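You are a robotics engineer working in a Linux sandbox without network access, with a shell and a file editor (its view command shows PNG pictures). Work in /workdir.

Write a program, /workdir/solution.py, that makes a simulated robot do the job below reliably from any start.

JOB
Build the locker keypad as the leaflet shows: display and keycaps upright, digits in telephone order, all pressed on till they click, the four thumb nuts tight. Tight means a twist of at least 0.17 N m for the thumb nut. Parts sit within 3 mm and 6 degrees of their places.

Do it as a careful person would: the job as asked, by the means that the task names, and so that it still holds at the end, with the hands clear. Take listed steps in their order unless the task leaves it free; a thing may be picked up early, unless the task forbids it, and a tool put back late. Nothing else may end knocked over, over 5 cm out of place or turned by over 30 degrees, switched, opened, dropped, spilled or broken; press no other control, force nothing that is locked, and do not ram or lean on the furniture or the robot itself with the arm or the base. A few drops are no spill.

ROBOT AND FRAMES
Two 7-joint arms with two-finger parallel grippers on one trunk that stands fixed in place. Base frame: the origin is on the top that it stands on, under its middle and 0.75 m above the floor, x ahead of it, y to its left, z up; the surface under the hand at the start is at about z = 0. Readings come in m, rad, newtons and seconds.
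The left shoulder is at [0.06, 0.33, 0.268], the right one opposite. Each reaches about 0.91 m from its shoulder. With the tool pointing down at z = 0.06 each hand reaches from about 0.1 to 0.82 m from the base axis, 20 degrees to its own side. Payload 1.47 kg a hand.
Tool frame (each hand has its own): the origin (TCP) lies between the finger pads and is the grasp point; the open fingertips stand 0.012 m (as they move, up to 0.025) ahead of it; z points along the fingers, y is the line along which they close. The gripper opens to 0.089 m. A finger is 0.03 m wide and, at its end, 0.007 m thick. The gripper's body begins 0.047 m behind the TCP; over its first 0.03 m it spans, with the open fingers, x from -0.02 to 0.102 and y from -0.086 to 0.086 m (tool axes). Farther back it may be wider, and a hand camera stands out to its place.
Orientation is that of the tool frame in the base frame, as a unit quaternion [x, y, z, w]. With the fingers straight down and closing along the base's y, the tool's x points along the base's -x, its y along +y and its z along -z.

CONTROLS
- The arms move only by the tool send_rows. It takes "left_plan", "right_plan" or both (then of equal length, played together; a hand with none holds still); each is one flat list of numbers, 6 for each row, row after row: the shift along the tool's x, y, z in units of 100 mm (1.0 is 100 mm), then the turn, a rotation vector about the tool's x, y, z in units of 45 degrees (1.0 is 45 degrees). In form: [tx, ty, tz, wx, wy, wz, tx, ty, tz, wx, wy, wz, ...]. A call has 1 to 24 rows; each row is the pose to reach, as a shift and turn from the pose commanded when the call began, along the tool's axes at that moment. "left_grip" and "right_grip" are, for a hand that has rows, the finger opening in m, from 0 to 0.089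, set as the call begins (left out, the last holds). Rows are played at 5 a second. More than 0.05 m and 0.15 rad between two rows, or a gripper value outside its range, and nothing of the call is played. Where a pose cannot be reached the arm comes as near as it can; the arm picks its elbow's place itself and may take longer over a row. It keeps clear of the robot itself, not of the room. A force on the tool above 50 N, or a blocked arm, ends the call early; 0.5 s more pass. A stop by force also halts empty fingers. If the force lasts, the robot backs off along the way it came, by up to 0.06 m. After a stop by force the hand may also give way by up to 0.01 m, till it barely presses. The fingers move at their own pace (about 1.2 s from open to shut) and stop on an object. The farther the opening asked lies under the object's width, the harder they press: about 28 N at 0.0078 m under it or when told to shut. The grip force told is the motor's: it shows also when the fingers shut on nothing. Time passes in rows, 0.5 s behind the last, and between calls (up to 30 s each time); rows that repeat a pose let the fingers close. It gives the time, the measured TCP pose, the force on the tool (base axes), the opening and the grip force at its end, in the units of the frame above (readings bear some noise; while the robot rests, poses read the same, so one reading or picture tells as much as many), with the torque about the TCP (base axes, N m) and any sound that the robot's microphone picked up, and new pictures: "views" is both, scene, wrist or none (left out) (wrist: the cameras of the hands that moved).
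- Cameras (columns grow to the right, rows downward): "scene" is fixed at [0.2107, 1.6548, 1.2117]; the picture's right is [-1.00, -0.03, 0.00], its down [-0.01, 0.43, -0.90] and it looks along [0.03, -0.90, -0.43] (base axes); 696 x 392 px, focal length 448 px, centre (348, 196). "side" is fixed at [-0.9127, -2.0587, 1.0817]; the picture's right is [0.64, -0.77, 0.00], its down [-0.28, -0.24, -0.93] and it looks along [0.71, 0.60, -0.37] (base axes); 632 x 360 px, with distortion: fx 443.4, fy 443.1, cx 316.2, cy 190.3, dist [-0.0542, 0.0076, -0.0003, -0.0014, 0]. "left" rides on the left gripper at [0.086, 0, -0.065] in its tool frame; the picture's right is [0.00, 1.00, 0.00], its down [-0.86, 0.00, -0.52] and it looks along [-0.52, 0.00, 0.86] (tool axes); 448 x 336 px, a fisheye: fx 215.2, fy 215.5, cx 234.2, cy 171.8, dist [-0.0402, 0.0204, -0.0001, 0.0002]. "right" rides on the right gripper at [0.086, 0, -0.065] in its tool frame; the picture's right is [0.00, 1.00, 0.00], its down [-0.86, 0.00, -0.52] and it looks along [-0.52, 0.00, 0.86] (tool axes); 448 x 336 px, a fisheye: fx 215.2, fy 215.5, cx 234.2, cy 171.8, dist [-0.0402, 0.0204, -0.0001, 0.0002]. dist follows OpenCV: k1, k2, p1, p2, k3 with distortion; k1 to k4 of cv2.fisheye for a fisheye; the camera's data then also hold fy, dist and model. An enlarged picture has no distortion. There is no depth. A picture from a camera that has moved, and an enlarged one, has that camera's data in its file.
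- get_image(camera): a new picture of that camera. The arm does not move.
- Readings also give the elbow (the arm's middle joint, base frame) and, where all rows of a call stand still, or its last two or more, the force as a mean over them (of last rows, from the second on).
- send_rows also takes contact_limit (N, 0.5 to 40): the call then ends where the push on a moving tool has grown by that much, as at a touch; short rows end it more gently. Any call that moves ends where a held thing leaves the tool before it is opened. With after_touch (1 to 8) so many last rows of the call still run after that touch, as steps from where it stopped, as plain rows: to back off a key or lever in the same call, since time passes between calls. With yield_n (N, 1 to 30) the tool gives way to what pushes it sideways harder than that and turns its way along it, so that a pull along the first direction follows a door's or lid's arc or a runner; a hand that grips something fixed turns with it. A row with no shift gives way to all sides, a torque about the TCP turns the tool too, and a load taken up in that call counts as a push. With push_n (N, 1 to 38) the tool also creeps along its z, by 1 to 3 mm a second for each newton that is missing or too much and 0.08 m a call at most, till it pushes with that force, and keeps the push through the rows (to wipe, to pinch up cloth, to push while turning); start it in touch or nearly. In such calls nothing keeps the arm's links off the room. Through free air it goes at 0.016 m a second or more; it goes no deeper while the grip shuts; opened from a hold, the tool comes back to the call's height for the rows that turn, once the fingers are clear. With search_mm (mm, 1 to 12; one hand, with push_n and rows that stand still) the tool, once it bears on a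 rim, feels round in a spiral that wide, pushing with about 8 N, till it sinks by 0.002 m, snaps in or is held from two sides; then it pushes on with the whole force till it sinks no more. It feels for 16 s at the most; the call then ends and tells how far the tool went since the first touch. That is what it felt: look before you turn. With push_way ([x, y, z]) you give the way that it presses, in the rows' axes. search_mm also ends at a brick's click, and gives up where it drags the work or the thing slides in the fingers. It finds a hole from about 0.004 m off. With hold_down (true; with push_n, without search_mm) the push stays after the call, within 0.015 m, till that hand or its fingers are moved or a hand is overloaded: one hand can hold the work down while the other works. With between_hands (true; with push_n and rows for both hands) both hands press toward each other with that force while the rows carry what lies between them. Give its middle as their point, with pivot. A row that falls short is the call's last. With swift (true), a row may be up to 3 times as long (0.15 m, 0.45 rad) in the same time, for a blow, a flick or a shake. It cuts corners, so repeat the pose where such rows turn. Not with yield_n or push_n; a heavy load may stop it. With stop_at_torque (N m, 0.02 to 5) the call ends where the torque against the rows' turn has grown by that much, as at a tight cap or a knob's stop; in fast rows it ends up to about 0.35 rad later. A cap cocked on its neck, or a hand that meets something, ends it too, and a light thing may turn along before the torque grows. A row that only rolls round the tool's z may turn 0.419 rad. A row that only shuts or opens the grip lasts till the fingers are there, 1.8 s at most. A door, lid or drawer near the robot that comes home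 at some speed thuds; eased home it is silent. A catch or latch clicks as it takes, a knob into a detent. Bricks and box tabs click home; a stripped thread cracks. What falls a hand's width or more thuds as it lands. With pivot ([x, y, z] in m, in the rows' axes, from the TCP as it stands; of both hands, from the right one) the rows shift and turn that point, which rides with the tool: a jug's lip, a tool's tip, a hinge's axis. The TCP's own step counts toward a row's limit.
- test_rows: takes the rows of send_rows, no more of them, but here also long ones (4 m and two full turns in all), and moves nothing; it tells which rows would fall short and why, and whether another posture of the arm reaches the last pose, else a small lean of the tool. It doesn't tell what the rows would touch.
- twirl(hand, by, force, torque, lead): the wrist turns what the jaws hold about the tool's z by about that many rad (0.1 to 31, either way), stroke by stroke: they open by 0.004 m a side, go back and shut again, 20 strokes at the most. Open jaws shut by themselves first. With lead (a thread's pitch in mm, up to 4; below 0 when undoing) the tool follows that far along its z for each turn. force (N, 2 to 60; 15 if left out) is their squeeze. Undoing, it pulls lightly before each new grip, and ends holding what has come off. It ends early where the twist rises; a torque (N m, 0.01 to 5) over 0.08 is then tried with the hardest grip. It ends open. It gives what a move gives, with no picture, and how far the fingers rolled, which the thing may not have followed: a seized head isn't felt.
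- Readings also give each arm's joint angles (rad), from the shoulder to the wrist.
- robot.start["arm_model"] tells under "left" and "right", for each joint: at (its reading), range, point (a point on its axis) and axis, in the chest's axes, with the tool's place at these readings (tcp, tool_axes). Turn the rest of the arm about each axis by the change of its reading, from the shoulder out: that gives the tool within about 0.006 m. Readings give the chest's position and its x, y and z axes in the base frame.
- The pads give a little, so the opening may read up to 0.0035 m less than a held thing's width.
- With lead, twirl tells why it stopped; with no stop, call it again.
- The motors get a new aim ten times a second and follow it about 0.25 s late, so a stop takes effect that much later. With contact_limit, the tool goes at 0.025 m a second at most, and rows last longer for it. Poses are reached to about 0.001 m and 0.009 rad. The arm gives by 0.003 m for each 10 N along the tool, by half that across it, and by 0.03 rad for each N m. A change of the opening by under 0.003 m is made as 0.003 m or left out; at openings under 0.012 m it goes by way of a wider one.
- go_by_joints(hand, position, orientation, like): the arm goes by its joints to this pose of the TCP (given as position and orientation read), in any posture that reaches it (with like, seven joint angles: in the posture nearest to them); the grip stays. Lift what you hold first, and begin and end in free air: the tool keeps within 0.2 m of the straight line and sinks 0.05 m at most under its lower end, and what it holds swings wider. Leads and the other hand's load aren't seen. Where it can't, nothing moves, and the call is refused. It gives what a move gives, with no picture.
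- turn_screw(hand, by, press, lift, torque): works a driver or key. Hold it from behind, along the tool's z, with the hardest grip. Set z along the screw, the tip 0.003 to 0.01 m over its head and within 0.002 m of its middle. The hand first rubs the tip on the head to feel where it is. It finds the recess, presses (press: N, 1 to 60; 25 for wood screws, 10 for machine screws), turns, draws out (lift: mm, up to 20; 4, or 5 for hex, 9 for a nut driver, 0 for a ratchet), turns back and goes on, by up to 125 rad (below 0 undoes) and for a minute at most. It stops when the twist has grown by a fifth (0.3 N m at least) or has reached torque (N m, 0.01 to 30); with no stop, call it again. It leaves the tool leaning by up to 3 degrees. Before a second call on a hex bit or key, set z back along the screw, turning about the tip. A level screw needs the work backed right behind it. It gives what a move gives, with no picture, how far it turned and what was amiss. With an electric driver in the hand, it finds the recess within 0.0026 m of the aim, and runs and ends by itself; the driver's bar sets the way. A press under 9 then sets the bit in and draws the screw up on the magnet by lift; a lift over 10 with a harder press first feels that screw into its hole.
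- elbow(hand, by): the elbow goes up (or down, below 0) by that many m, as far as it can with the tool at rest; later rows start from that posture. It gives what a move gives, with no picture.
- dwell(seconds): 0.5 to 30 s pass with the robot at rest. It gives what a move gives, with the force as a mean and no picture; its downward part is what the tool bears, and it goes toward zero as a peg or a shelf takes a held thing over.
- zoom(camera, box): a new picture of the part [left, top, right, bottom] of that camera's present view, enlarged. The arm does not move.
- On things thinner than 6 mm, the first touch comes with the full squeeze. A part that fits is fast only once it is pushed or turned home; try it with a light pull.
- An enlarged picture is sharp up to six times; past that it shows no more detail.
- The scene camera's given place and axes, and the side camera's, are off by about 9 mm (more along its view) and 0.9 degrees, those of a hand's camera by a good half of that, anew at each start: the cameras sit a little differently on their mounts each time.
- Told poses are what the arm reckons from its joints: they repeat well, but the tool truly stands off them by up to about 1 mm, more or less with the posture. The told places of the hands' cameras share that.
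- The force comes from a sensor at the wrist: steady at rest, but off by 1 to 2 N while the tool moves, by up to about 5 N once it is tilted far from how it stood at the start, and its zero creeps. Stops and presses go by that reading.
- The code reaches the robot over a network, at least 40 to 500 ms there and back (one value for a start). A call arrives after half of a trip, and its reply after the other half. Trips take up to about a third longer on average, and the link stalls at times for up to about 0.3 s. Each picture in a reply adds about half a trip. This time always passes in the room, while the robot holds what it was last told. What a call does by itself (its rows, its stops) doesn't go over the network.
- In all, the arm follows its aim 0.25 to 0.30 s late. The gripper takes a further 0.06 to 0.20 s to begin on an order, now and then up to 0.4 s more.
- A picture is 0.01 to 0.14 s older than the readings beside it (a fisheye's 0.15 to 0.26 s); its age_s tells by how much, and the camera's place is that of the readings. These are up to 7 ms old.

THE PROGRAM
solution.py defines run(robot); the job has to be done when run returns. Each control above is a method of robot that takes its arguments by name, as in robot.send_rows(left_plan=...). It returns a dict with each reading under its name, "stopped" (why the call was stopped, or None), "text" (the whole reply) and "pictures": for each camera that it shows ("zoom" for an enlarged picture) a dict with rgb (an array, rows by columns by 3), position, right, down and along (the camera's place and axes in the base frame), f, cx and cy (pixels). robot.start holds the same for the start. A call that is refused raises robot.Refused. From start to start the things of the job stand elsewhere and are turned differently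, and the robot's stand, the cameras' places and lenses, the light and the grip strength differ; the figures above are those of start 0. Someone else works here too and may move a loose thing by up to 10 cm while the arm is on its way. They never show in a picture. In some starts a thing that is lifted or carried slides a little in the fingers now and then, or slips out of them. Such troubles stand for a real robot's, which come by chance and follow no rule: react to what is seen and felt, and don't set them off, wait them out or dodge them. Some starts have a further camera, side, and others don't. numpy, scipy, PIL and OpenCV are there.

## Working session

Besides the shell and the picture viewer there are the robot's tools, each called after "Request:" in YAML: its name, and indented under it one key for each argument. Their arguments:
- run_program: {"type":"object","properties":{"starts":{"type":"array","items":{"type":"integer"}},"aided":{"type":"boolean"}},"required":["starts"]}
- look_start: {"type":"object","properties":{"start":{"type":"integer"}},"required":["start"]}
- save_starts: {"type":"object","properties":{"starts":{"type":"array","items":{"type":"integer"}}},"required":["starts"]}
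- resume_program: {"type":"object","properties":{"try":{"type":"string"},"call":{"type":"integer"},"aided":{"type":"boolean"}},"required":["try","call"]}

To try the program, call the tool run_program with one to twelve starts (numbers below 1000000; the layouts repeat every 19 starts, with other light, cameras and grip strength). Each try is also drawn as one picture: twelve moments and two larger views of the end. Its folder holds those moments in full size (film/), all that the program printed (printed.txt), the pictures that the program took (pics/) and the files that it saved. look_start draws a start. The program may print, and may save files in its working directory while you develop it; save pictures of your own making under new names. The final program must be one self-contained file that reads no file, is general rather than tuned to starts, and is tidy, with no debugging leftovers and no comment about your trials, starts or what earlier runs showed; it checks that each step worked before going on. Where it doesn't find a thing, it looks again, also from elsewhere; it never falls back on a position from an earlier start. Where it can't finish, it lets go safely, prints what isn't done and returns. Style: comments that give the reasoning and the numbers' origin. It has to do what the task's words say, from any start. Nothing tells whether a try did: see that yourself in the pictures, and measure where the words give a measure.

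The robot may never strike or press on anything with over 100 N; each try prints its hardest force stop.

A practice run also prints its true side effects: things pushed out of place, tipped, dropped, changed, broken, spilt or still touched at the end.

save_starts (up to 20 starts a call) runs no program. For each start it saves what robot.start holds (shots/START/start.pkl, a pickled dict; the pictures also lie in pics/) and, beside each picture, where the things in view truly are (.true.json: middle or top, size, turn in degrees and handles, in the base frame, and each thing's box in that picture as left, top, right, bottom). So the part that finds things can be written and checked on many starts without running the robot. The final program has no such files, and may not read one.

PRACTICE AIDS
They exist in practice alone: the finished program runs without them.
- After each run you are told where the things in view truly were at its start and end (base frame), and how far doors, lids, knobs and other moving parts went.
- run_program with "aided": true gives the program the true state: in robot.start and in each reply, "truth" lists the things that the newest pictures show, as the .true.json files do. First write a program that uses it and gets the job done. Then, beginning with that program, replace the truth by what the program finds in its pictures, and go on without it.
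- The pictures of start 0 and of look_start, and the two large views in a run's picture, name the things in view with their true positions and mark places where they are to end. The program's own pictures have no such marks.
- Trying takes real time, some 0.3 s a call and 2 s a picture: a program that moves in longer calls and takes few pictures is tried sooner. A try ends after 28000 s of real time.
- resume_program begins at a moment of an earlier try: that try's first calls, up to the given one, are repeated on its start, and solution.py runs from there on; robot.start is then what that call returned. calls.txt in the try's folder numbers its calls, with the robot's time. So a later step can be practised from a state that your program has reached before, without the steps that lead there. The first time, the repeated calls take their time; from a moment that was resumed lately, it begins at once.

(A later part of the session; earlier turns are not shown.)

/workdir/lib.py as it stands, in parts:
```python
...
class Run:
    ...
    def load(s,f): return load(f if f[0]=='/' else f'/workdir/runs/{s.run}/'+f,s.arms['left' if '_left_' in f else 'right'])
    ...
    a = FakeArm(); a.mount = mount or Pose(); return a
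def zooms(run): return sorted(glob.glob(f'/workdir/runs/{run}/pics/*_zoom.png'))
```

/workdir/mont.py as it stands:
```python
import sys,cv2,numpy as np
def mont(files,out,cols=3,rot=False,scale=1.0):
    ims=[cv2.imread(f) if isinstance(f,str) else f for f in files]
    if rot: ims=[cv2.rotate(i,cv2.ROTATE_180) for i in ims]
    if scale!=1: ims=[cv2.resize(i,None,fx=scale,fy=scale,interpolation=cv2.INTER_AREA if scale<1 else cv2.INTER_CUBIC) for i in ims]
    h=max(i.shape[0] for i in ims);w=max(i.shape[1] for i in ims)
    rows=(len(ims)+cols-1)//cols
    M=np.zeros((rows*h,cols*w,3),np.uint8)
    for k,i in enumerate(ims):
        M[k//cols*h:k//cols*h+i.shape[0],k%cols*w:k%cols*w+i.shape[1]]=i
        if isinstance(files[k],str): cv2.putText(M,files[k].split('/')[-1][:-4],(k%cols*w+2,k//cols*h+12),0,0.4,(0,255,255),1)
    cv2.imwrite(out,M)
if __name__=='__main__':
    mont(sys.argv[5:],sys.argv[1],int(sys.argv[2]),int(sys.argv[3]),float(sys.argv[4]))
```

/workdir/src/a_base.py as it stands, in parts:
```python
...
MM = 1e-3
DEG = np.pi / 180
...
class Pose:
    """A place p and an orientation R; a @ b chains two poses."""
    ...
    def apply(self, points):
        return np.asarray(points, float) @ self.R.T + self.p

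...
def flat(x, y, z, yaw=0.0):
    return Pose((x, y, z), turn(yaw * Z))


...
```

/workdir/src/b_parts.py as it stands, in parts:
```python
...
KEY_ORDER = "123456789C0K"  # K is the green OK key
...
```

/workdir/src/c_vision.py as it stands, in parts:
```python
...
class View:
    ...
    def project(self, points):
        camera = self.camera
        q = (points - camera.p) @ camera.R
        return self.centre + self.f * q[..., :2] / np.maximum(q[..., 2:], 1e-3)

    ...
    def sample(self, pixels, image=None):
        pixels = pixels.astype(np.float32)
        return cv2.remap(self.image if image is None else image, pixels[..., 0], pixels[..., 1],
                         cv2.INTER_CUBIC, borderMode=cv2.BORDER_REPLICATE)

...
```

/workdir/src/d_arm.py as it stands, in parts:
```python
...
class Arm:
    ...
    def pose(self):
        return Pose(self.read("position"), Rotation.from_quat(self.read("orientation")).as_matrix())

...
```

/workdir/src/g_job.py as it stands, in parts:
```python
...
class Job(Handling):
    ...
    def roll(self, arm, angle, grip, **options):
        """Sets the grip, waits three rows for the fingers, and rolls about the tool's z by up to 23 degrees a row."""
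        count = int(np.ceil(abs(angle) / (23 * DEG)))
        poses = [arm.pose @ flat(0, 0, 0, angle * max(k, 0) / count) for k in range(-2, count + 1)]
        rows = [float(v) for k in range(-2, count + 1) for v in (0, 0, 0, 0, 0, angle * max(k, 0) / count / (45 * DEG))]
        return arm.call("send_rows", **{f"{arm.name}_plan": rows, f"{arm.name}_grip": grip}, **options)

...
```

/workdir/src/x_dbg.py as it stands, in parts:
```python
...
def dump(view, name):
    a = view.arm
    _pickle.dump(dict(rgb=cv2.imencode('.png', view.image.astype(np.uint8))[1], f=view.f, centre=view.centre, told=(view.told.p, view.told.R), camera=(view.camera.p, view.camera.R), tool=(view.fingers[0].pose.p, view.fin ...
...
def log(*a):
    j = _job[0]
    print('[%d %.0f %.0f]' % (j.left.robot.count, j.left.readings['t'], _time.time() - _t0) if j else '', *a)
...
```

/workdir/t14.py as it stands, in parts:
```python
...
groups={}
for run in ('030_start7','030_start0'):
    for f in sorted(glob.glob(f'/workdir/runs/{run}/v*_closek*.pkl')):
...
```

View /workdir/v/m.png

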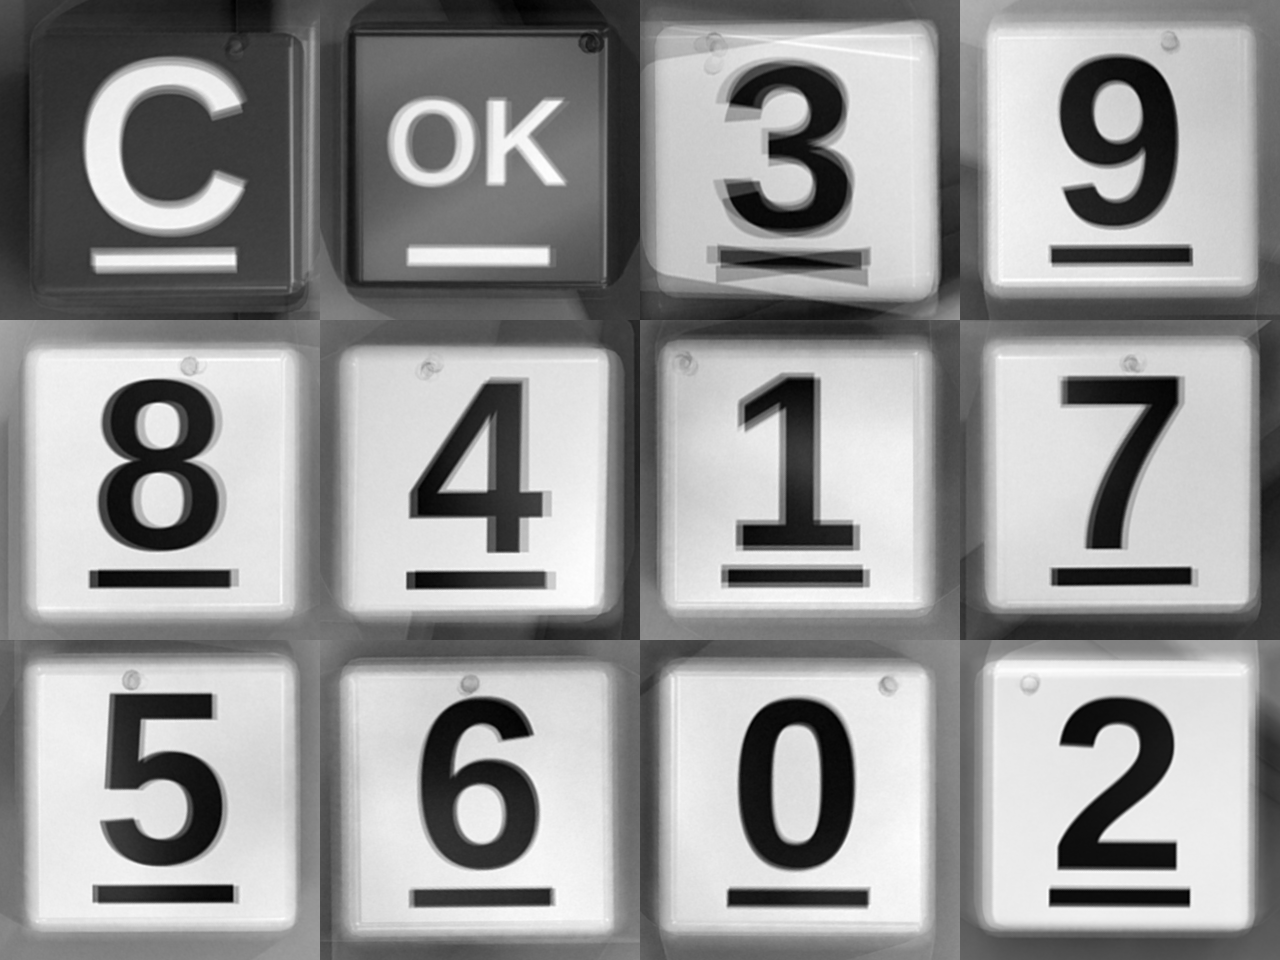

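```bash
cd /workdir && cat > t15.py <<'E'
from lib import *
G=pickle.load(open('glyph_poses.pkl','rb'))
S=0.05;H=13
def rect(v,pose,h=H,dz=8.5,S=S):
    x,y=np.meshgrid(np.arange(h-S/2,-h,-S),np.arange(h-S/2,-h,-S),indexing='ij')
    return v.sample(v.project(pose.apply(np.dstack([x,y,np.full_like(x,dz)])*MM)))
def ink(im,lab):
    g=im.mean(2) if lab not in 'CK' else im[...,1 if lab=='C' else 0]
    if lab in 'CK': g=255-g
    g=cv2.GaussianBlur(g,(0,0),1.0)
    k=cv2.getStructuringElement(cv2.MORPH_ELLIPSE,(101,101))
    hi=cv2.morphologyEx(cv2.GaussianBlur(g,(0,0),4),cv2.MORPH_CLOSE,k)
    d=hi-g; m=d>0.6*np.percentile(d,92)
    m=ndimage.binary_erosion(m,iterations=5).astype(np.float32)
    lo=cv2.GaussianBlur(d*m,(0,0),50)/np.maximum(cv2.GaussianBlur(m,(0,0),50),1e-4)
    return np.clip(d/np.maximum(lo,0.5*np.median(d[m>0])),0,1.2).astype(np.float32)
per={}
for (run,tag),(fs,p,R) in G.items():
    lab=tag[-1]; pose=Pose(p,R)
    if (run[-1],lab)==('7','3'): continue
    if pose.tilt<4*DEG: pose=flat(*p[:2],0.0193,pose.yaw)
    ims=[ink(rect(load(f),pose),lab) for f in fs]
    # register to each other with the mean warp kept at identity
    Ws=[]
    for im in ims:
        W=np.eye(2,3,dtype=np.float32); sh=cv2.phaseCorrelate(cv2.GaussianBlur(ims[0],(0,0),5),cv2.GaussianBlur(im,(0,0),5))[0]; W[:,2]=sh
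        mask=np.zeros(im.shape,np.uint8); mask[35:-25,60:-60]=1
        c,W=cv2.findTransformECC(ims[0],im,W,cv2.MOTION_AFFINE,(3,100,1e-6),mask,7); Ws.append(np.vstack([W,[0,0,1]]))
    M=np.linalg.inv(np.mean(Ws,0))
    avg=np.mean([cv2.warpAffine(im,(W@M)[:2],im.shape,flags=cv2.INTER_LINEAR|cv2.WARP_INVERSE_MAP) for im,W in zip(ims,Ws)],0)
    L,n=ndimage.label(avg>.5); k=np.bincount(L[440:475,200:320].ravel())[1:].argmax()+1
    w=np.clip((avg-.2)/.6,0,1)*ndimage.binary_dilation(L==k,iterations=6)
    yy,xx=np.indices(w.shape); c=np.array([(w*xx).sum(),(w*yy).sum()])/w.sum(); C=np.cov(np.c_[xx.ravel(),yy.ravel()].T,aweights=w.ravel())
    ev,V=np.linalg.eigh(C); ang=np.arctan2(V[1,1],V[0,1]); ang=(ang+np.pi/2)%np.pi-np.pi/2
    length=np.sqrt(12*ev[1])*S
    print(run[-1],lab,'centre',((c+.5)*S-H).round(2),'len %.3f thick %.3f ang %.2f'%(length,w.sum()*S*S/length,ang/DEG),'scales',[round(float(np.sqrt(np.linalg.det((W@M)[:2,:2]))),3) for W in Ws])
    per.setdefault(lab,[]).append((avg,c,ang,length,pose.tilt))
pickle.dump(per,open('glyph_avg.pkl','wb'))
mont([cv2.cvtColor((v[0][0]*200).astype(np.uint8),cv2.COLOR_GRAY2BGR) for v in per.values()],'v/m.png',4,scale=.6)
E
python3 t15.py
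```

```text
7 C centre [ 0.47 10.06] len 14.331 thick 1.819 ang -0.84 scales [0.999, 1.001, 1.012, 0.988]
7 K centre [0.33 9.52] len 14.108 thick 1.673 ang -0.09 scales [0.998, 1.005, 1.0, 0.997]
7 9 centre [0.14 9.6 ] len 14.115 thick 1.787 ang -0.32 scales [1.0, 1.001, 0.999, 1.0]
7 8 centre [0.2  9.88] len 14.076 thick 1.778 ang -0.02 scales [1.003, 0.999, 1.0, 0.998]
7 4 centre [-0.26  9.82] len 14.079 thick 1.783 ang 0.13 scales [1.0, 0.999, 0.999, 1.002]
7 1 centre [-0.31  9.66] len 14.087 thick 1.785 ang 0.05 scales [0.996, 1.002, 0.997, 1.005]
7 7 centre [0.13 9.49] len 14.097 thick 1.781 ang -0.13 scales [1.001, 0.997, 1.002, 1.0]
7 5 centre [0.43 9.42] len 14.032 thick 1.773 ang -0.17 scales [0.995, 1.002, 1.002, 1.0]
7 6 centre [0.18 9.88] len 14.100 thick 1.753 ang -0.58 scales [0.999, 1.002, 1.0, 1.0]
7 0 centre [-0.2  9.8] len 14.092 thick 1.785 ang 0.24 scales [1.0, 1.001, 1.001, 0.998]
0 2 centre [-0.03  9.72] len 14.068 thick 1.757 ang 0.28 scales [1.002, 0.996, 1.002, 1.0]
0 C centre [ 0.24 10.  ] len 14.102 thick 1.793 ang -1.06 scales [1.0, 0.999, 1.001, 1.0]
0 3 centre [-0.06  9.81] len 14.079 thick 1.776 ang 0.56 scales [0.999, 1.0, 0.999, 1.002]
0 4 centre [ 0.04 10.38] len 14.044 thick 1.753 ang -0.69 scales [0.996, 1.003, 1.003, 0.998]
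0 6 centre [0.29 9.82] len 14.037 thick 1.774 ang 0.82 scales [1.002, 1.002, 0.998, 0.998]
0 8 centre [0.29 9.94] len 14.100 thick 1.772 ang -0.14 scales [0.999, 1.002, 1.0, 0.999]
0 7 centre [0.05 9.56] len 14.055 thick 1.772 ang 0.09 scales [1.0, 1.002, 1.003, 0.996]
0 0 centre [0.24 9.35] len 14.099 thick 1.774 ang -0.05 scales [0.999, 1.0, 1.0, 1.001]
0 5 centre [0.21 9.86] len 14.112 thick 1.773 ang -0.33 scales [1.0, 1.0, 1.001, 1.0]
0 1 centre [0.34 9.58] len 14.079 thick 1.782 ang -0.33 scales [0.995, 1.002, 1.002, 1.001]
0 9 centre [ 0.07 10.04] len 14.096 thick 1.777 ang -0.08 scales [1.0, 1.001, 0.999, 1.0]
```

View /workdir/v/m.png

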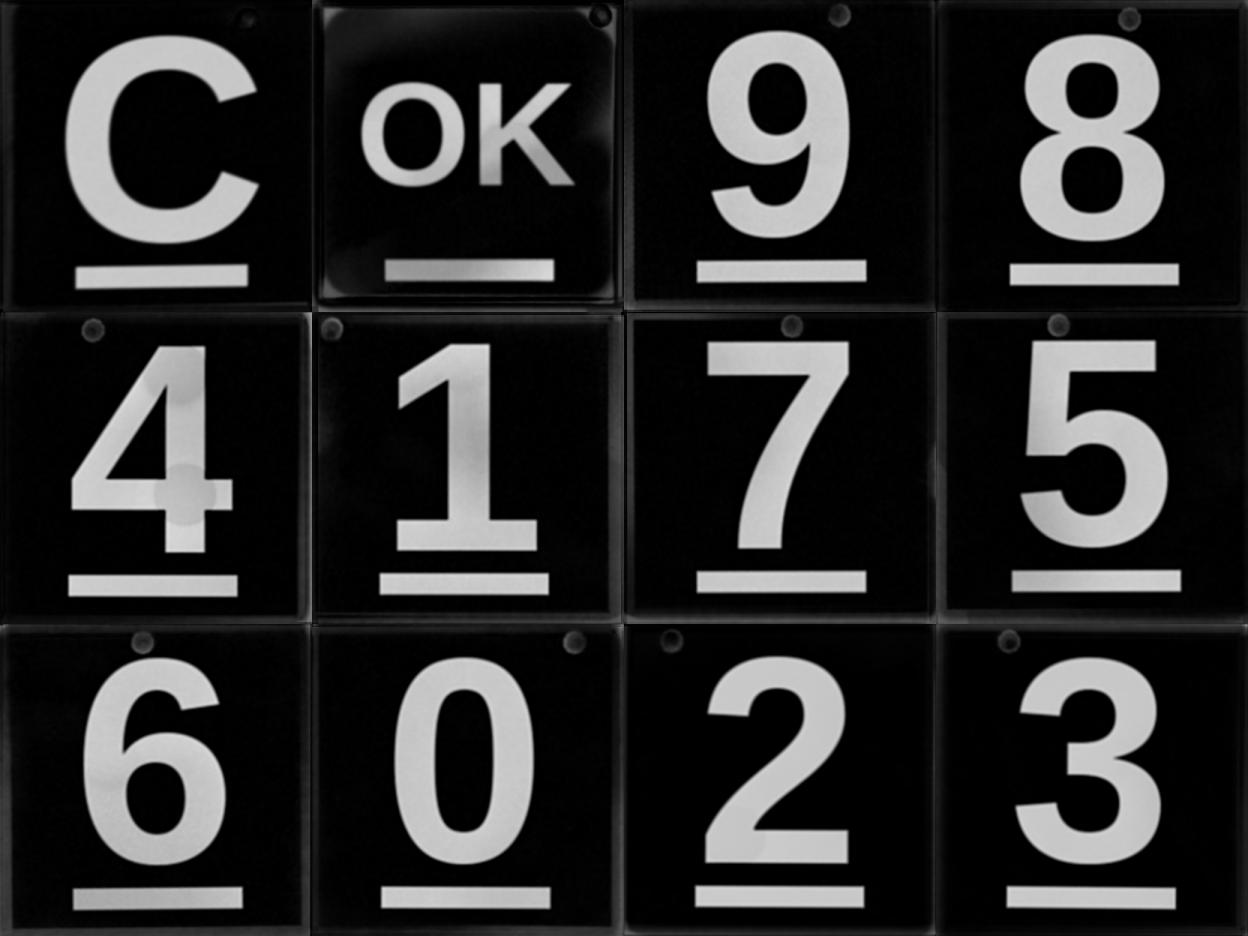

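```bash
cd /workdir && cat > t16.py <<'E'
from lib import *
import textwrap
per=pickle.load(open('glyph_avg.pkl','rb')); S=.05; H=13
table={};ims=[]
for lab in KEY_ORDER:
    acc=[]
    for avg,c,ang,length,tilt in per[lab]:
        if tilt>.1 and len(per[lab])>1: continue
        U=4; n=520*U
        yy,xx=(np.indices((n,n))+.5)*S/U-H   # mm right, down
        d=np.dstack([xx-0.1,yy-9.77])*length/14.09/S@np.array([[np.cos(ang),np.sin(ang)],[-np.sin(ang),np.cos(ang)]])+c
        acc.append(cv2.remap(avg,d[...,0].astype(np.float32),d[...,1].astype(np.float32),cv2.INTER_CUBIC))
    a=np.mean(acc,0)
    m=(a>(.45 if lab=='K' else .5)).astype(np.uint8); m[int((H+8.4)/S*U):]=0; m[:int((H-10.8)/S*U)]=0; m[:,:int(3/S*U)]=0; m[:,-int(3/S*U):]=0
    polys=[]
    for c in cv2.findContours(m,cv2.RETR_LIST,cv2.CHAIN_APPROX_NONE)[0]:
        if cv2.contourArea(c)<5/(S/U)**2: continue
        P=(c[:,0]+.5)*S/U-H; P[:,1]*=-1
        def dist(V,P=P[::6]):
            A=V;B=np.roll(V,-1,0);D=B-A
            t=np.clip(((P[:,None]-A)*D).sum(2)/(D*D).sum(1),0,1)
            return np.linalg.norm(P[:,None]-A-t[...,None]*D,axis=2).min(1)
        V=(cv2.approxPolyDP(c,0.12/S*U,True)[:,0]+.5)*S/U-H; V[:,1]*=-1
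        def opt(V): return least_squares(lambda q:dist(q.reshape(-1,2)),V.ravel(),max_nfev=15).x.reshape(-1,2)
        V=opt(V)
        while len(V)>3:
            k=min(range(len(V)),key=lambda k:(dist(np.delete(V,k,0))**2).sum()); W=opt(np.delete(V,k,0))
            if dist(W).max()>0.2 or np.sqrt((dist(W)**2).mean())>0.06: break
            V=W
        polys.append(np.round(V*10).astype(int))
    table[lab]=polys; print(lab,[len(p) for p in polys])
    im=cv2.cvtColor((a[::4,::4].clip(0,1.2)*200).astype(np.uint8),cv2.COLOR_GRAY2BGR)
    cv2.polylines(im,[np.int32((p*[.1,-.1]+H)/S) for p in polys],True,(0,0,255),1); ims.append(im)
mont(ims,'v/m.png',4,scale=.6)
pickle.dump(table,open('glyphs.pkl','wb'))
E
python3 t16.py; ls runs/030_start7/ | grep -E 'v.*close[dt]'; python3 mont.py v/m2.jpg 4 0 0.8 runs/030_start[07]/o*close[d]*.jpg runs/030_start7/o*closet*.jpg
```

```text
1 [11]
2 [22]
3 [31]
4 [3, 11]
5 [24]
6 [9, 21]
7 [11]
8 [8, 8, 20]
9 [9, 22]
C [25]
0 [9, 13]
K [9, 12, 11]
v073_left_closed0_display.pkl
v074_left_closed0_display.pkl
v075_left_closed0_display.pkl
v076_left_closed0_display.pkl
v079_left_closet0_None.pkl
v080_left_closet0_None.pkl
v081_left_closet0_None.pkl
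v082_left_closet0_None.pkl
v085_left_closet1_None.pkl
v086_left_closet1_None.pkl
v087_left_closet1_None.pkl
v088_left_closet1_None.pkl
```

View /workdir/v/m.png

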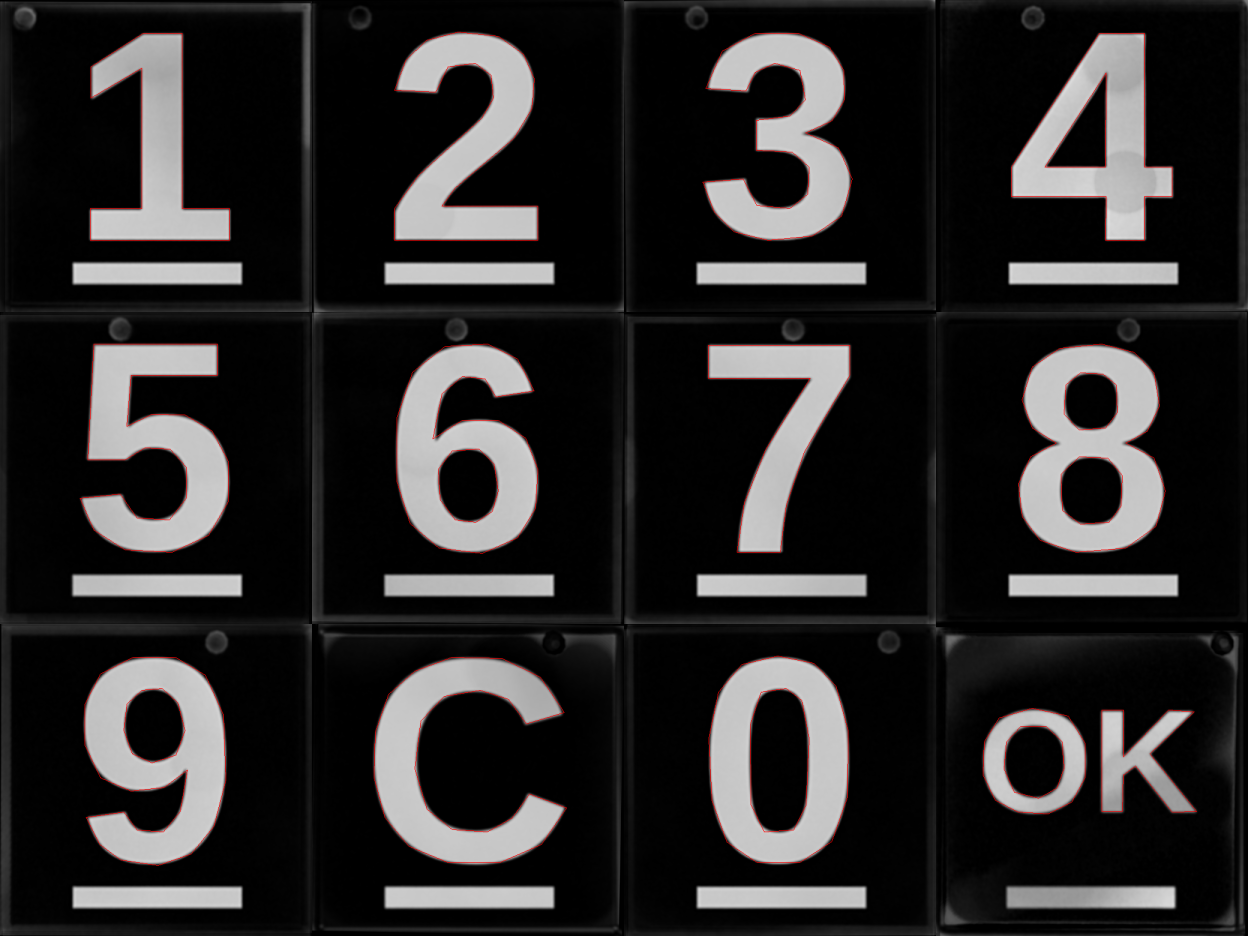

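View /workdir/v/m2.jpg

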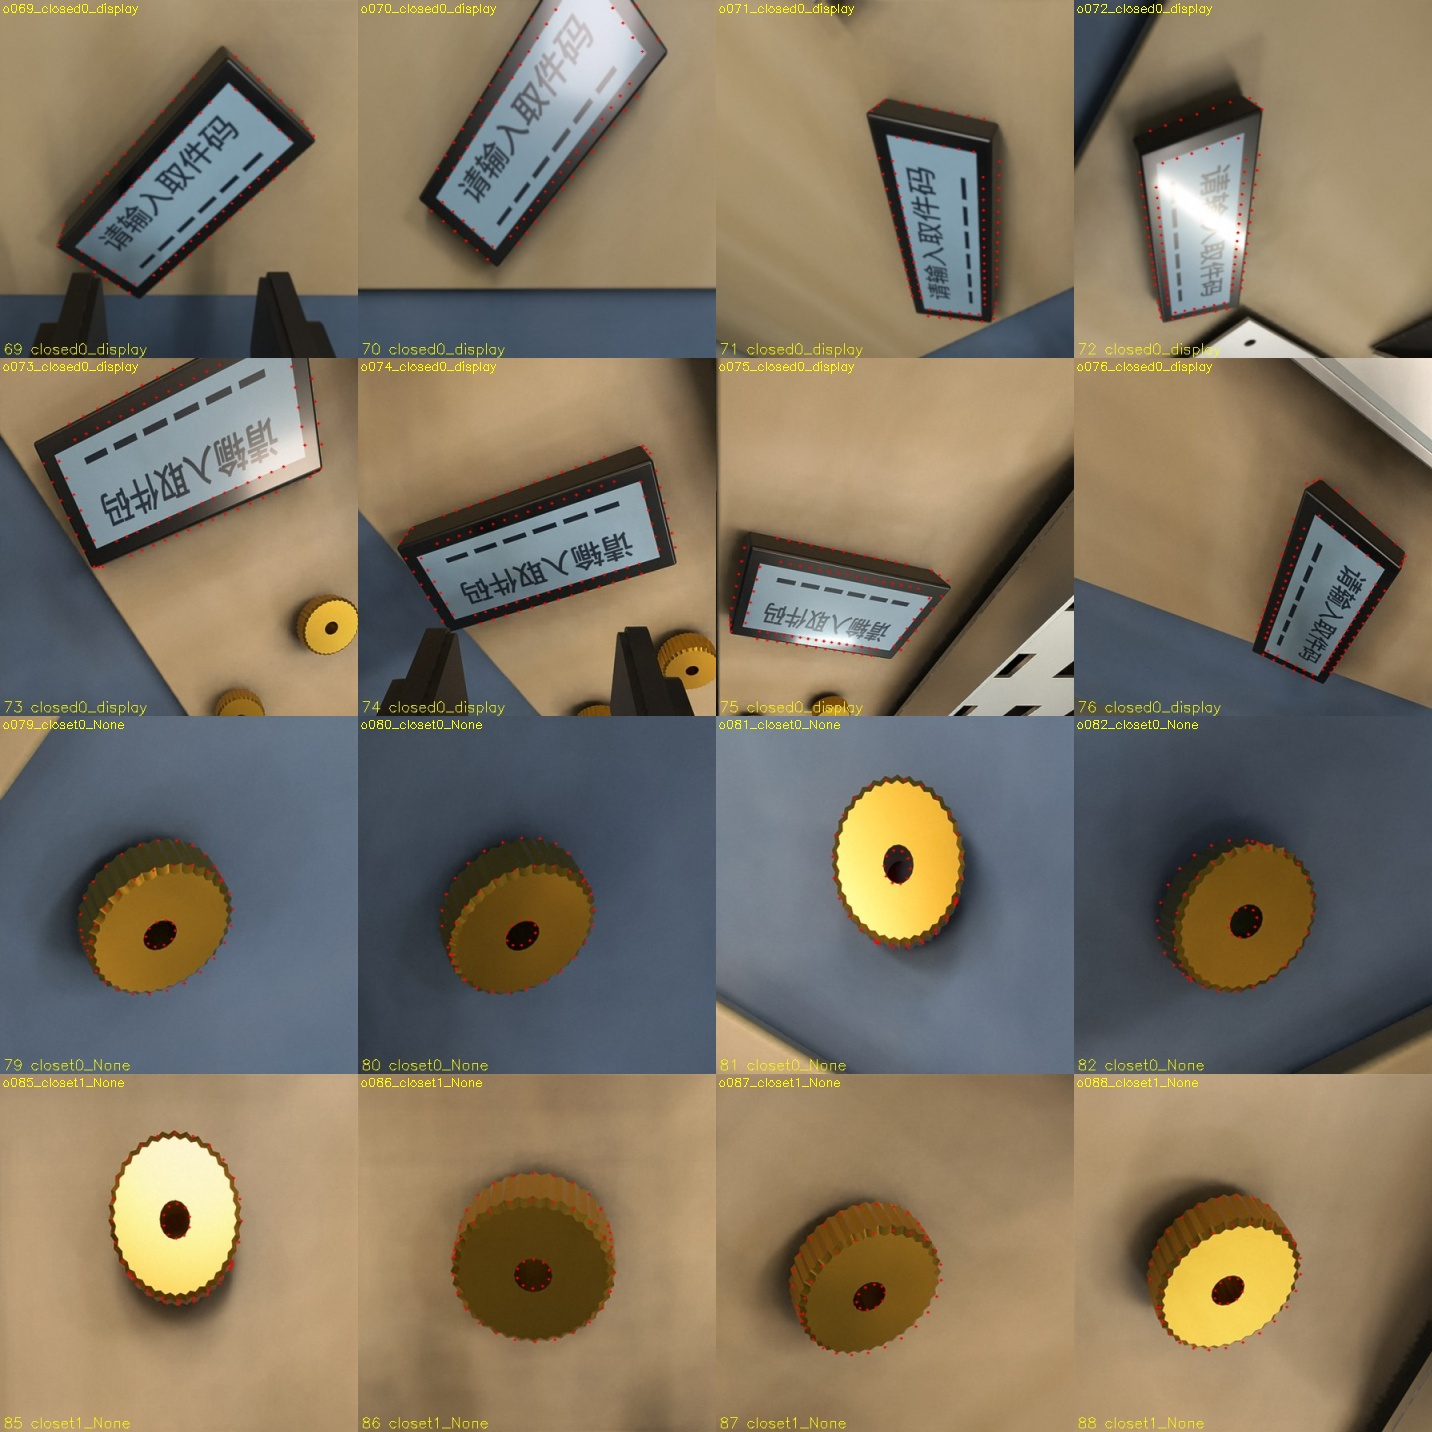

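```bash
cd /workdir && cat > t17.py <<'E'
from lib import *
S=0.1
def rect(v,pose,hx=24,hy=50,dz=9,S=S):
    x,y=np.meshgrid(np.arange(hx-S/2,-hx,-S),np.arange(hy-S/2,-hy,-S),indexing='ij')
    return v.sample(v.project(pose.apply(np.dstack([x,y,np.full_like(x,dz)])*MM))).mean(2)
def hp(a,S): 
    a=np.log(a+6); a=cv2.GaussianBlur(a,(0,0),0.3/S)-cv2.GaussianBlur(a,(0,0),2.0/S); return a/a.std()
ims=[]
for run in ('030_start7','030_start0'):
    fs=sorted(glob.glob(f'/workdir/runs/{run}/v*_closed*.pkl'))
    vs=[load(f) for f in fs]
    n,p,R=pickle.load(open(f'/workdir/runs/{run}/p'+fs[0].split('/')[-1][1:4]+'.pkl','rb')); pose=Pose(p,R)
    def res(z):
        a=np.array([hp(rect(v,flat(*p[:2],z*MM,pose.yaw),17,30,S=.2),.2) for v in vs]); return ((a-a.mean(0))**2).mean()
    z=min(np.arange(18,23,.1),key=res); print(run,z,res(z))
    q=flat(*p[:2],z*MM,pose.yaw)
    rs=[rect(v,q) for v in vs]
    for r in rs:
        g=cv2.GaussianBlur(r,(0,0),1)
        def edges(prof,n):
            d=ndimage.gaussian_filter1d(np.log(prof+6),1.5,order=1); k=np.nonzero((abs(d)==ndimage.maximum_filter1d(abs(d),7))&(abs(d)>.012))[0]
            a,b,c=abs(d[k-1]),abs(d[k]),abs(d[(k+1)%len(d)]); return (n-(k+.5+.5*(a-c)/(a-2*b+c))*S).round(2)
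        print(' x:',edges(g[:,160:185].mean(1),24),edges(g[:,815:840].mean(1),24)); print(' xm:',edges(g[:,430:470].mean(1),24)[-6:])
        print(' y:',edges(g[332:342].mean(0),50))
        ims.append(cv2.cvtColor(cv2.normalize(r,None,0,255,cv2.NORM_MINMAX).astype(np.uint8),cv2.COLOR_GRAY2BGR))
mont(ims,'v/m.png',2,scale=.7)
E
python3 t17.py
```

```text
030_start7 20.70000000000004 0.081519924
 x: [20.14 19.2  14.69] [ 19.79  18.57  14.47 -14.67 -18.94 -19.7 ]
 xm: [  3.73   3.29  -8.63 -10.38 -14.46 -19.53]
 y: [ 44.62  44.11  39.45  31.19  23.11  20.54  12.27   9.7    1.47  -1.15  -9.33 -11.96 -20.   -22.81 -30.8  -39.98 -44.77]
 x: [ 19.75  15.11 -14.2  -18.43 -19.41 -19.98] [ 19.36  14.77   6.2  -14.55 -19.14 -19.75 -20.32]
 xm: [ -8.5  -10.13 -14.37 -18.92 -19.55 -20.12]
 y: [ 44.37  43.89  43.39  39.37  31.03  23.02  20.36  19.07  12.16   9.5    5.39   3.66   1.34  -1.36  -8.45  -9.5  -12.21 -13.28 -13.76 -14.29 -14.74 -15.23 -16.79 -17.5
 -18.03 -20.19 -23.05 -24.41 -27.42 -27.95 -31.02 -40.25 -42.36 -44.73]
 x: [ 19.64  18.98  14.83 -14.41 -18.56 -19.14 -20.18 -23.24] [ 19.17  18.5   14.5    5.92 -14.77 -18.94 -19.98 -20.52]
 xm: [-10.43 -14.55 -18.71 -19.24 -19.78 -20.33]
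 y: [ 43.88  39.46  31.05  23.06  20.38  12.21   9.56   1.35  -1.28  -9.48 -12.11 -20.17 -22.96 -30.99 -40.18 -44.4  -45.52 -46.28 -49.65]
 x: [ 19.94  14.91 -14.27 -18.56 -19.35] [ 19.53  16.08  14.64 -14.64 -19.6 ]
 xm: [ -8.59 -10.24 -14.42 -16.96 -18.67 -19.45]
 y: [ 49.69  47.85  45.23  44.52  43.79  39.64  31.25  23.33  20.6   12.52   9.77   4.67   2.44   1.74  -1.09  -9.06 -10.07 -10.84 -11.9  -18.85 -19.66 -21.66 -22.77 -23.53
 -29.65 -30.46 -38.66 -40.03 -40.9  -43.03 -43.96]
030_start0 20.300000000000033 0.23260562
 x: [ 23.6   20.42  19.77  19.15  14.97   7.59   6.64 -14.79 -18.97] [ 23.74  20.62  20.03  19.41  15.23 -14.56 -18.92]
 xm: [  7.5    3.88  -8.78 -10.   -14.72 -18.99]
 y: [ 49.59  44.18  40.25  31.43  23.81  20.78  12.93   9.92   2.04  -0.92  -8.81 -11.76 -19.55 -22.63 -30.45 -39.93 -43.9  -45.01 -46.32]
 x: [ 19.81  15.05 -14.63 -19.49 -21.5 ] [-14.14 -18.65 -19.33 -20.68]
 xm: [ -8.54 -10.   -14.42 -18.69 -19.43 -21.22]
 y: [ 47.51  46.13  44.64  40.04  31.32  23.55  20.66  12.65   9.84   1.75  -0.97  -9.15 -11.77 -19.9  -22.62 -30.78 -39.82 -44.13 -44.68]
 x: [ 19.52  15.37 -14.55 -19.54 -21.16] [ 19.97  15.55 -14.19 -19.26 -22.38 -23.35]
 xm: [  4.05  -8.52  -9.62 -14.42 -19.39 -21.94]
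 y: [ 43.59  40.41  31.32  23.71  20.61  12.81   9.84   1.92  -0.99  -8.98 -11.78 -19.68 -22.61 -30.57 -39.99 -43.8  -44.77 -45.41 -49.74]
 x: [ 18.98  18.35  14.11 -15.22 -16.7  -17.82 -19.82 -20.58 -22.01] [ 19.39  18.62  14.51 -15.09 -18.81 -19.67 -20.83]
 xm: [-10.88 -15.09 -19.87 -20.61 -22.09 -23.51]
 y: [ 45.89  44.54  40.02  21.07  12.72  10.12   1.84  -0.88  -9.01 -11.86 -19.67 -22.9  -30.59 -40.45 -43.95]
```

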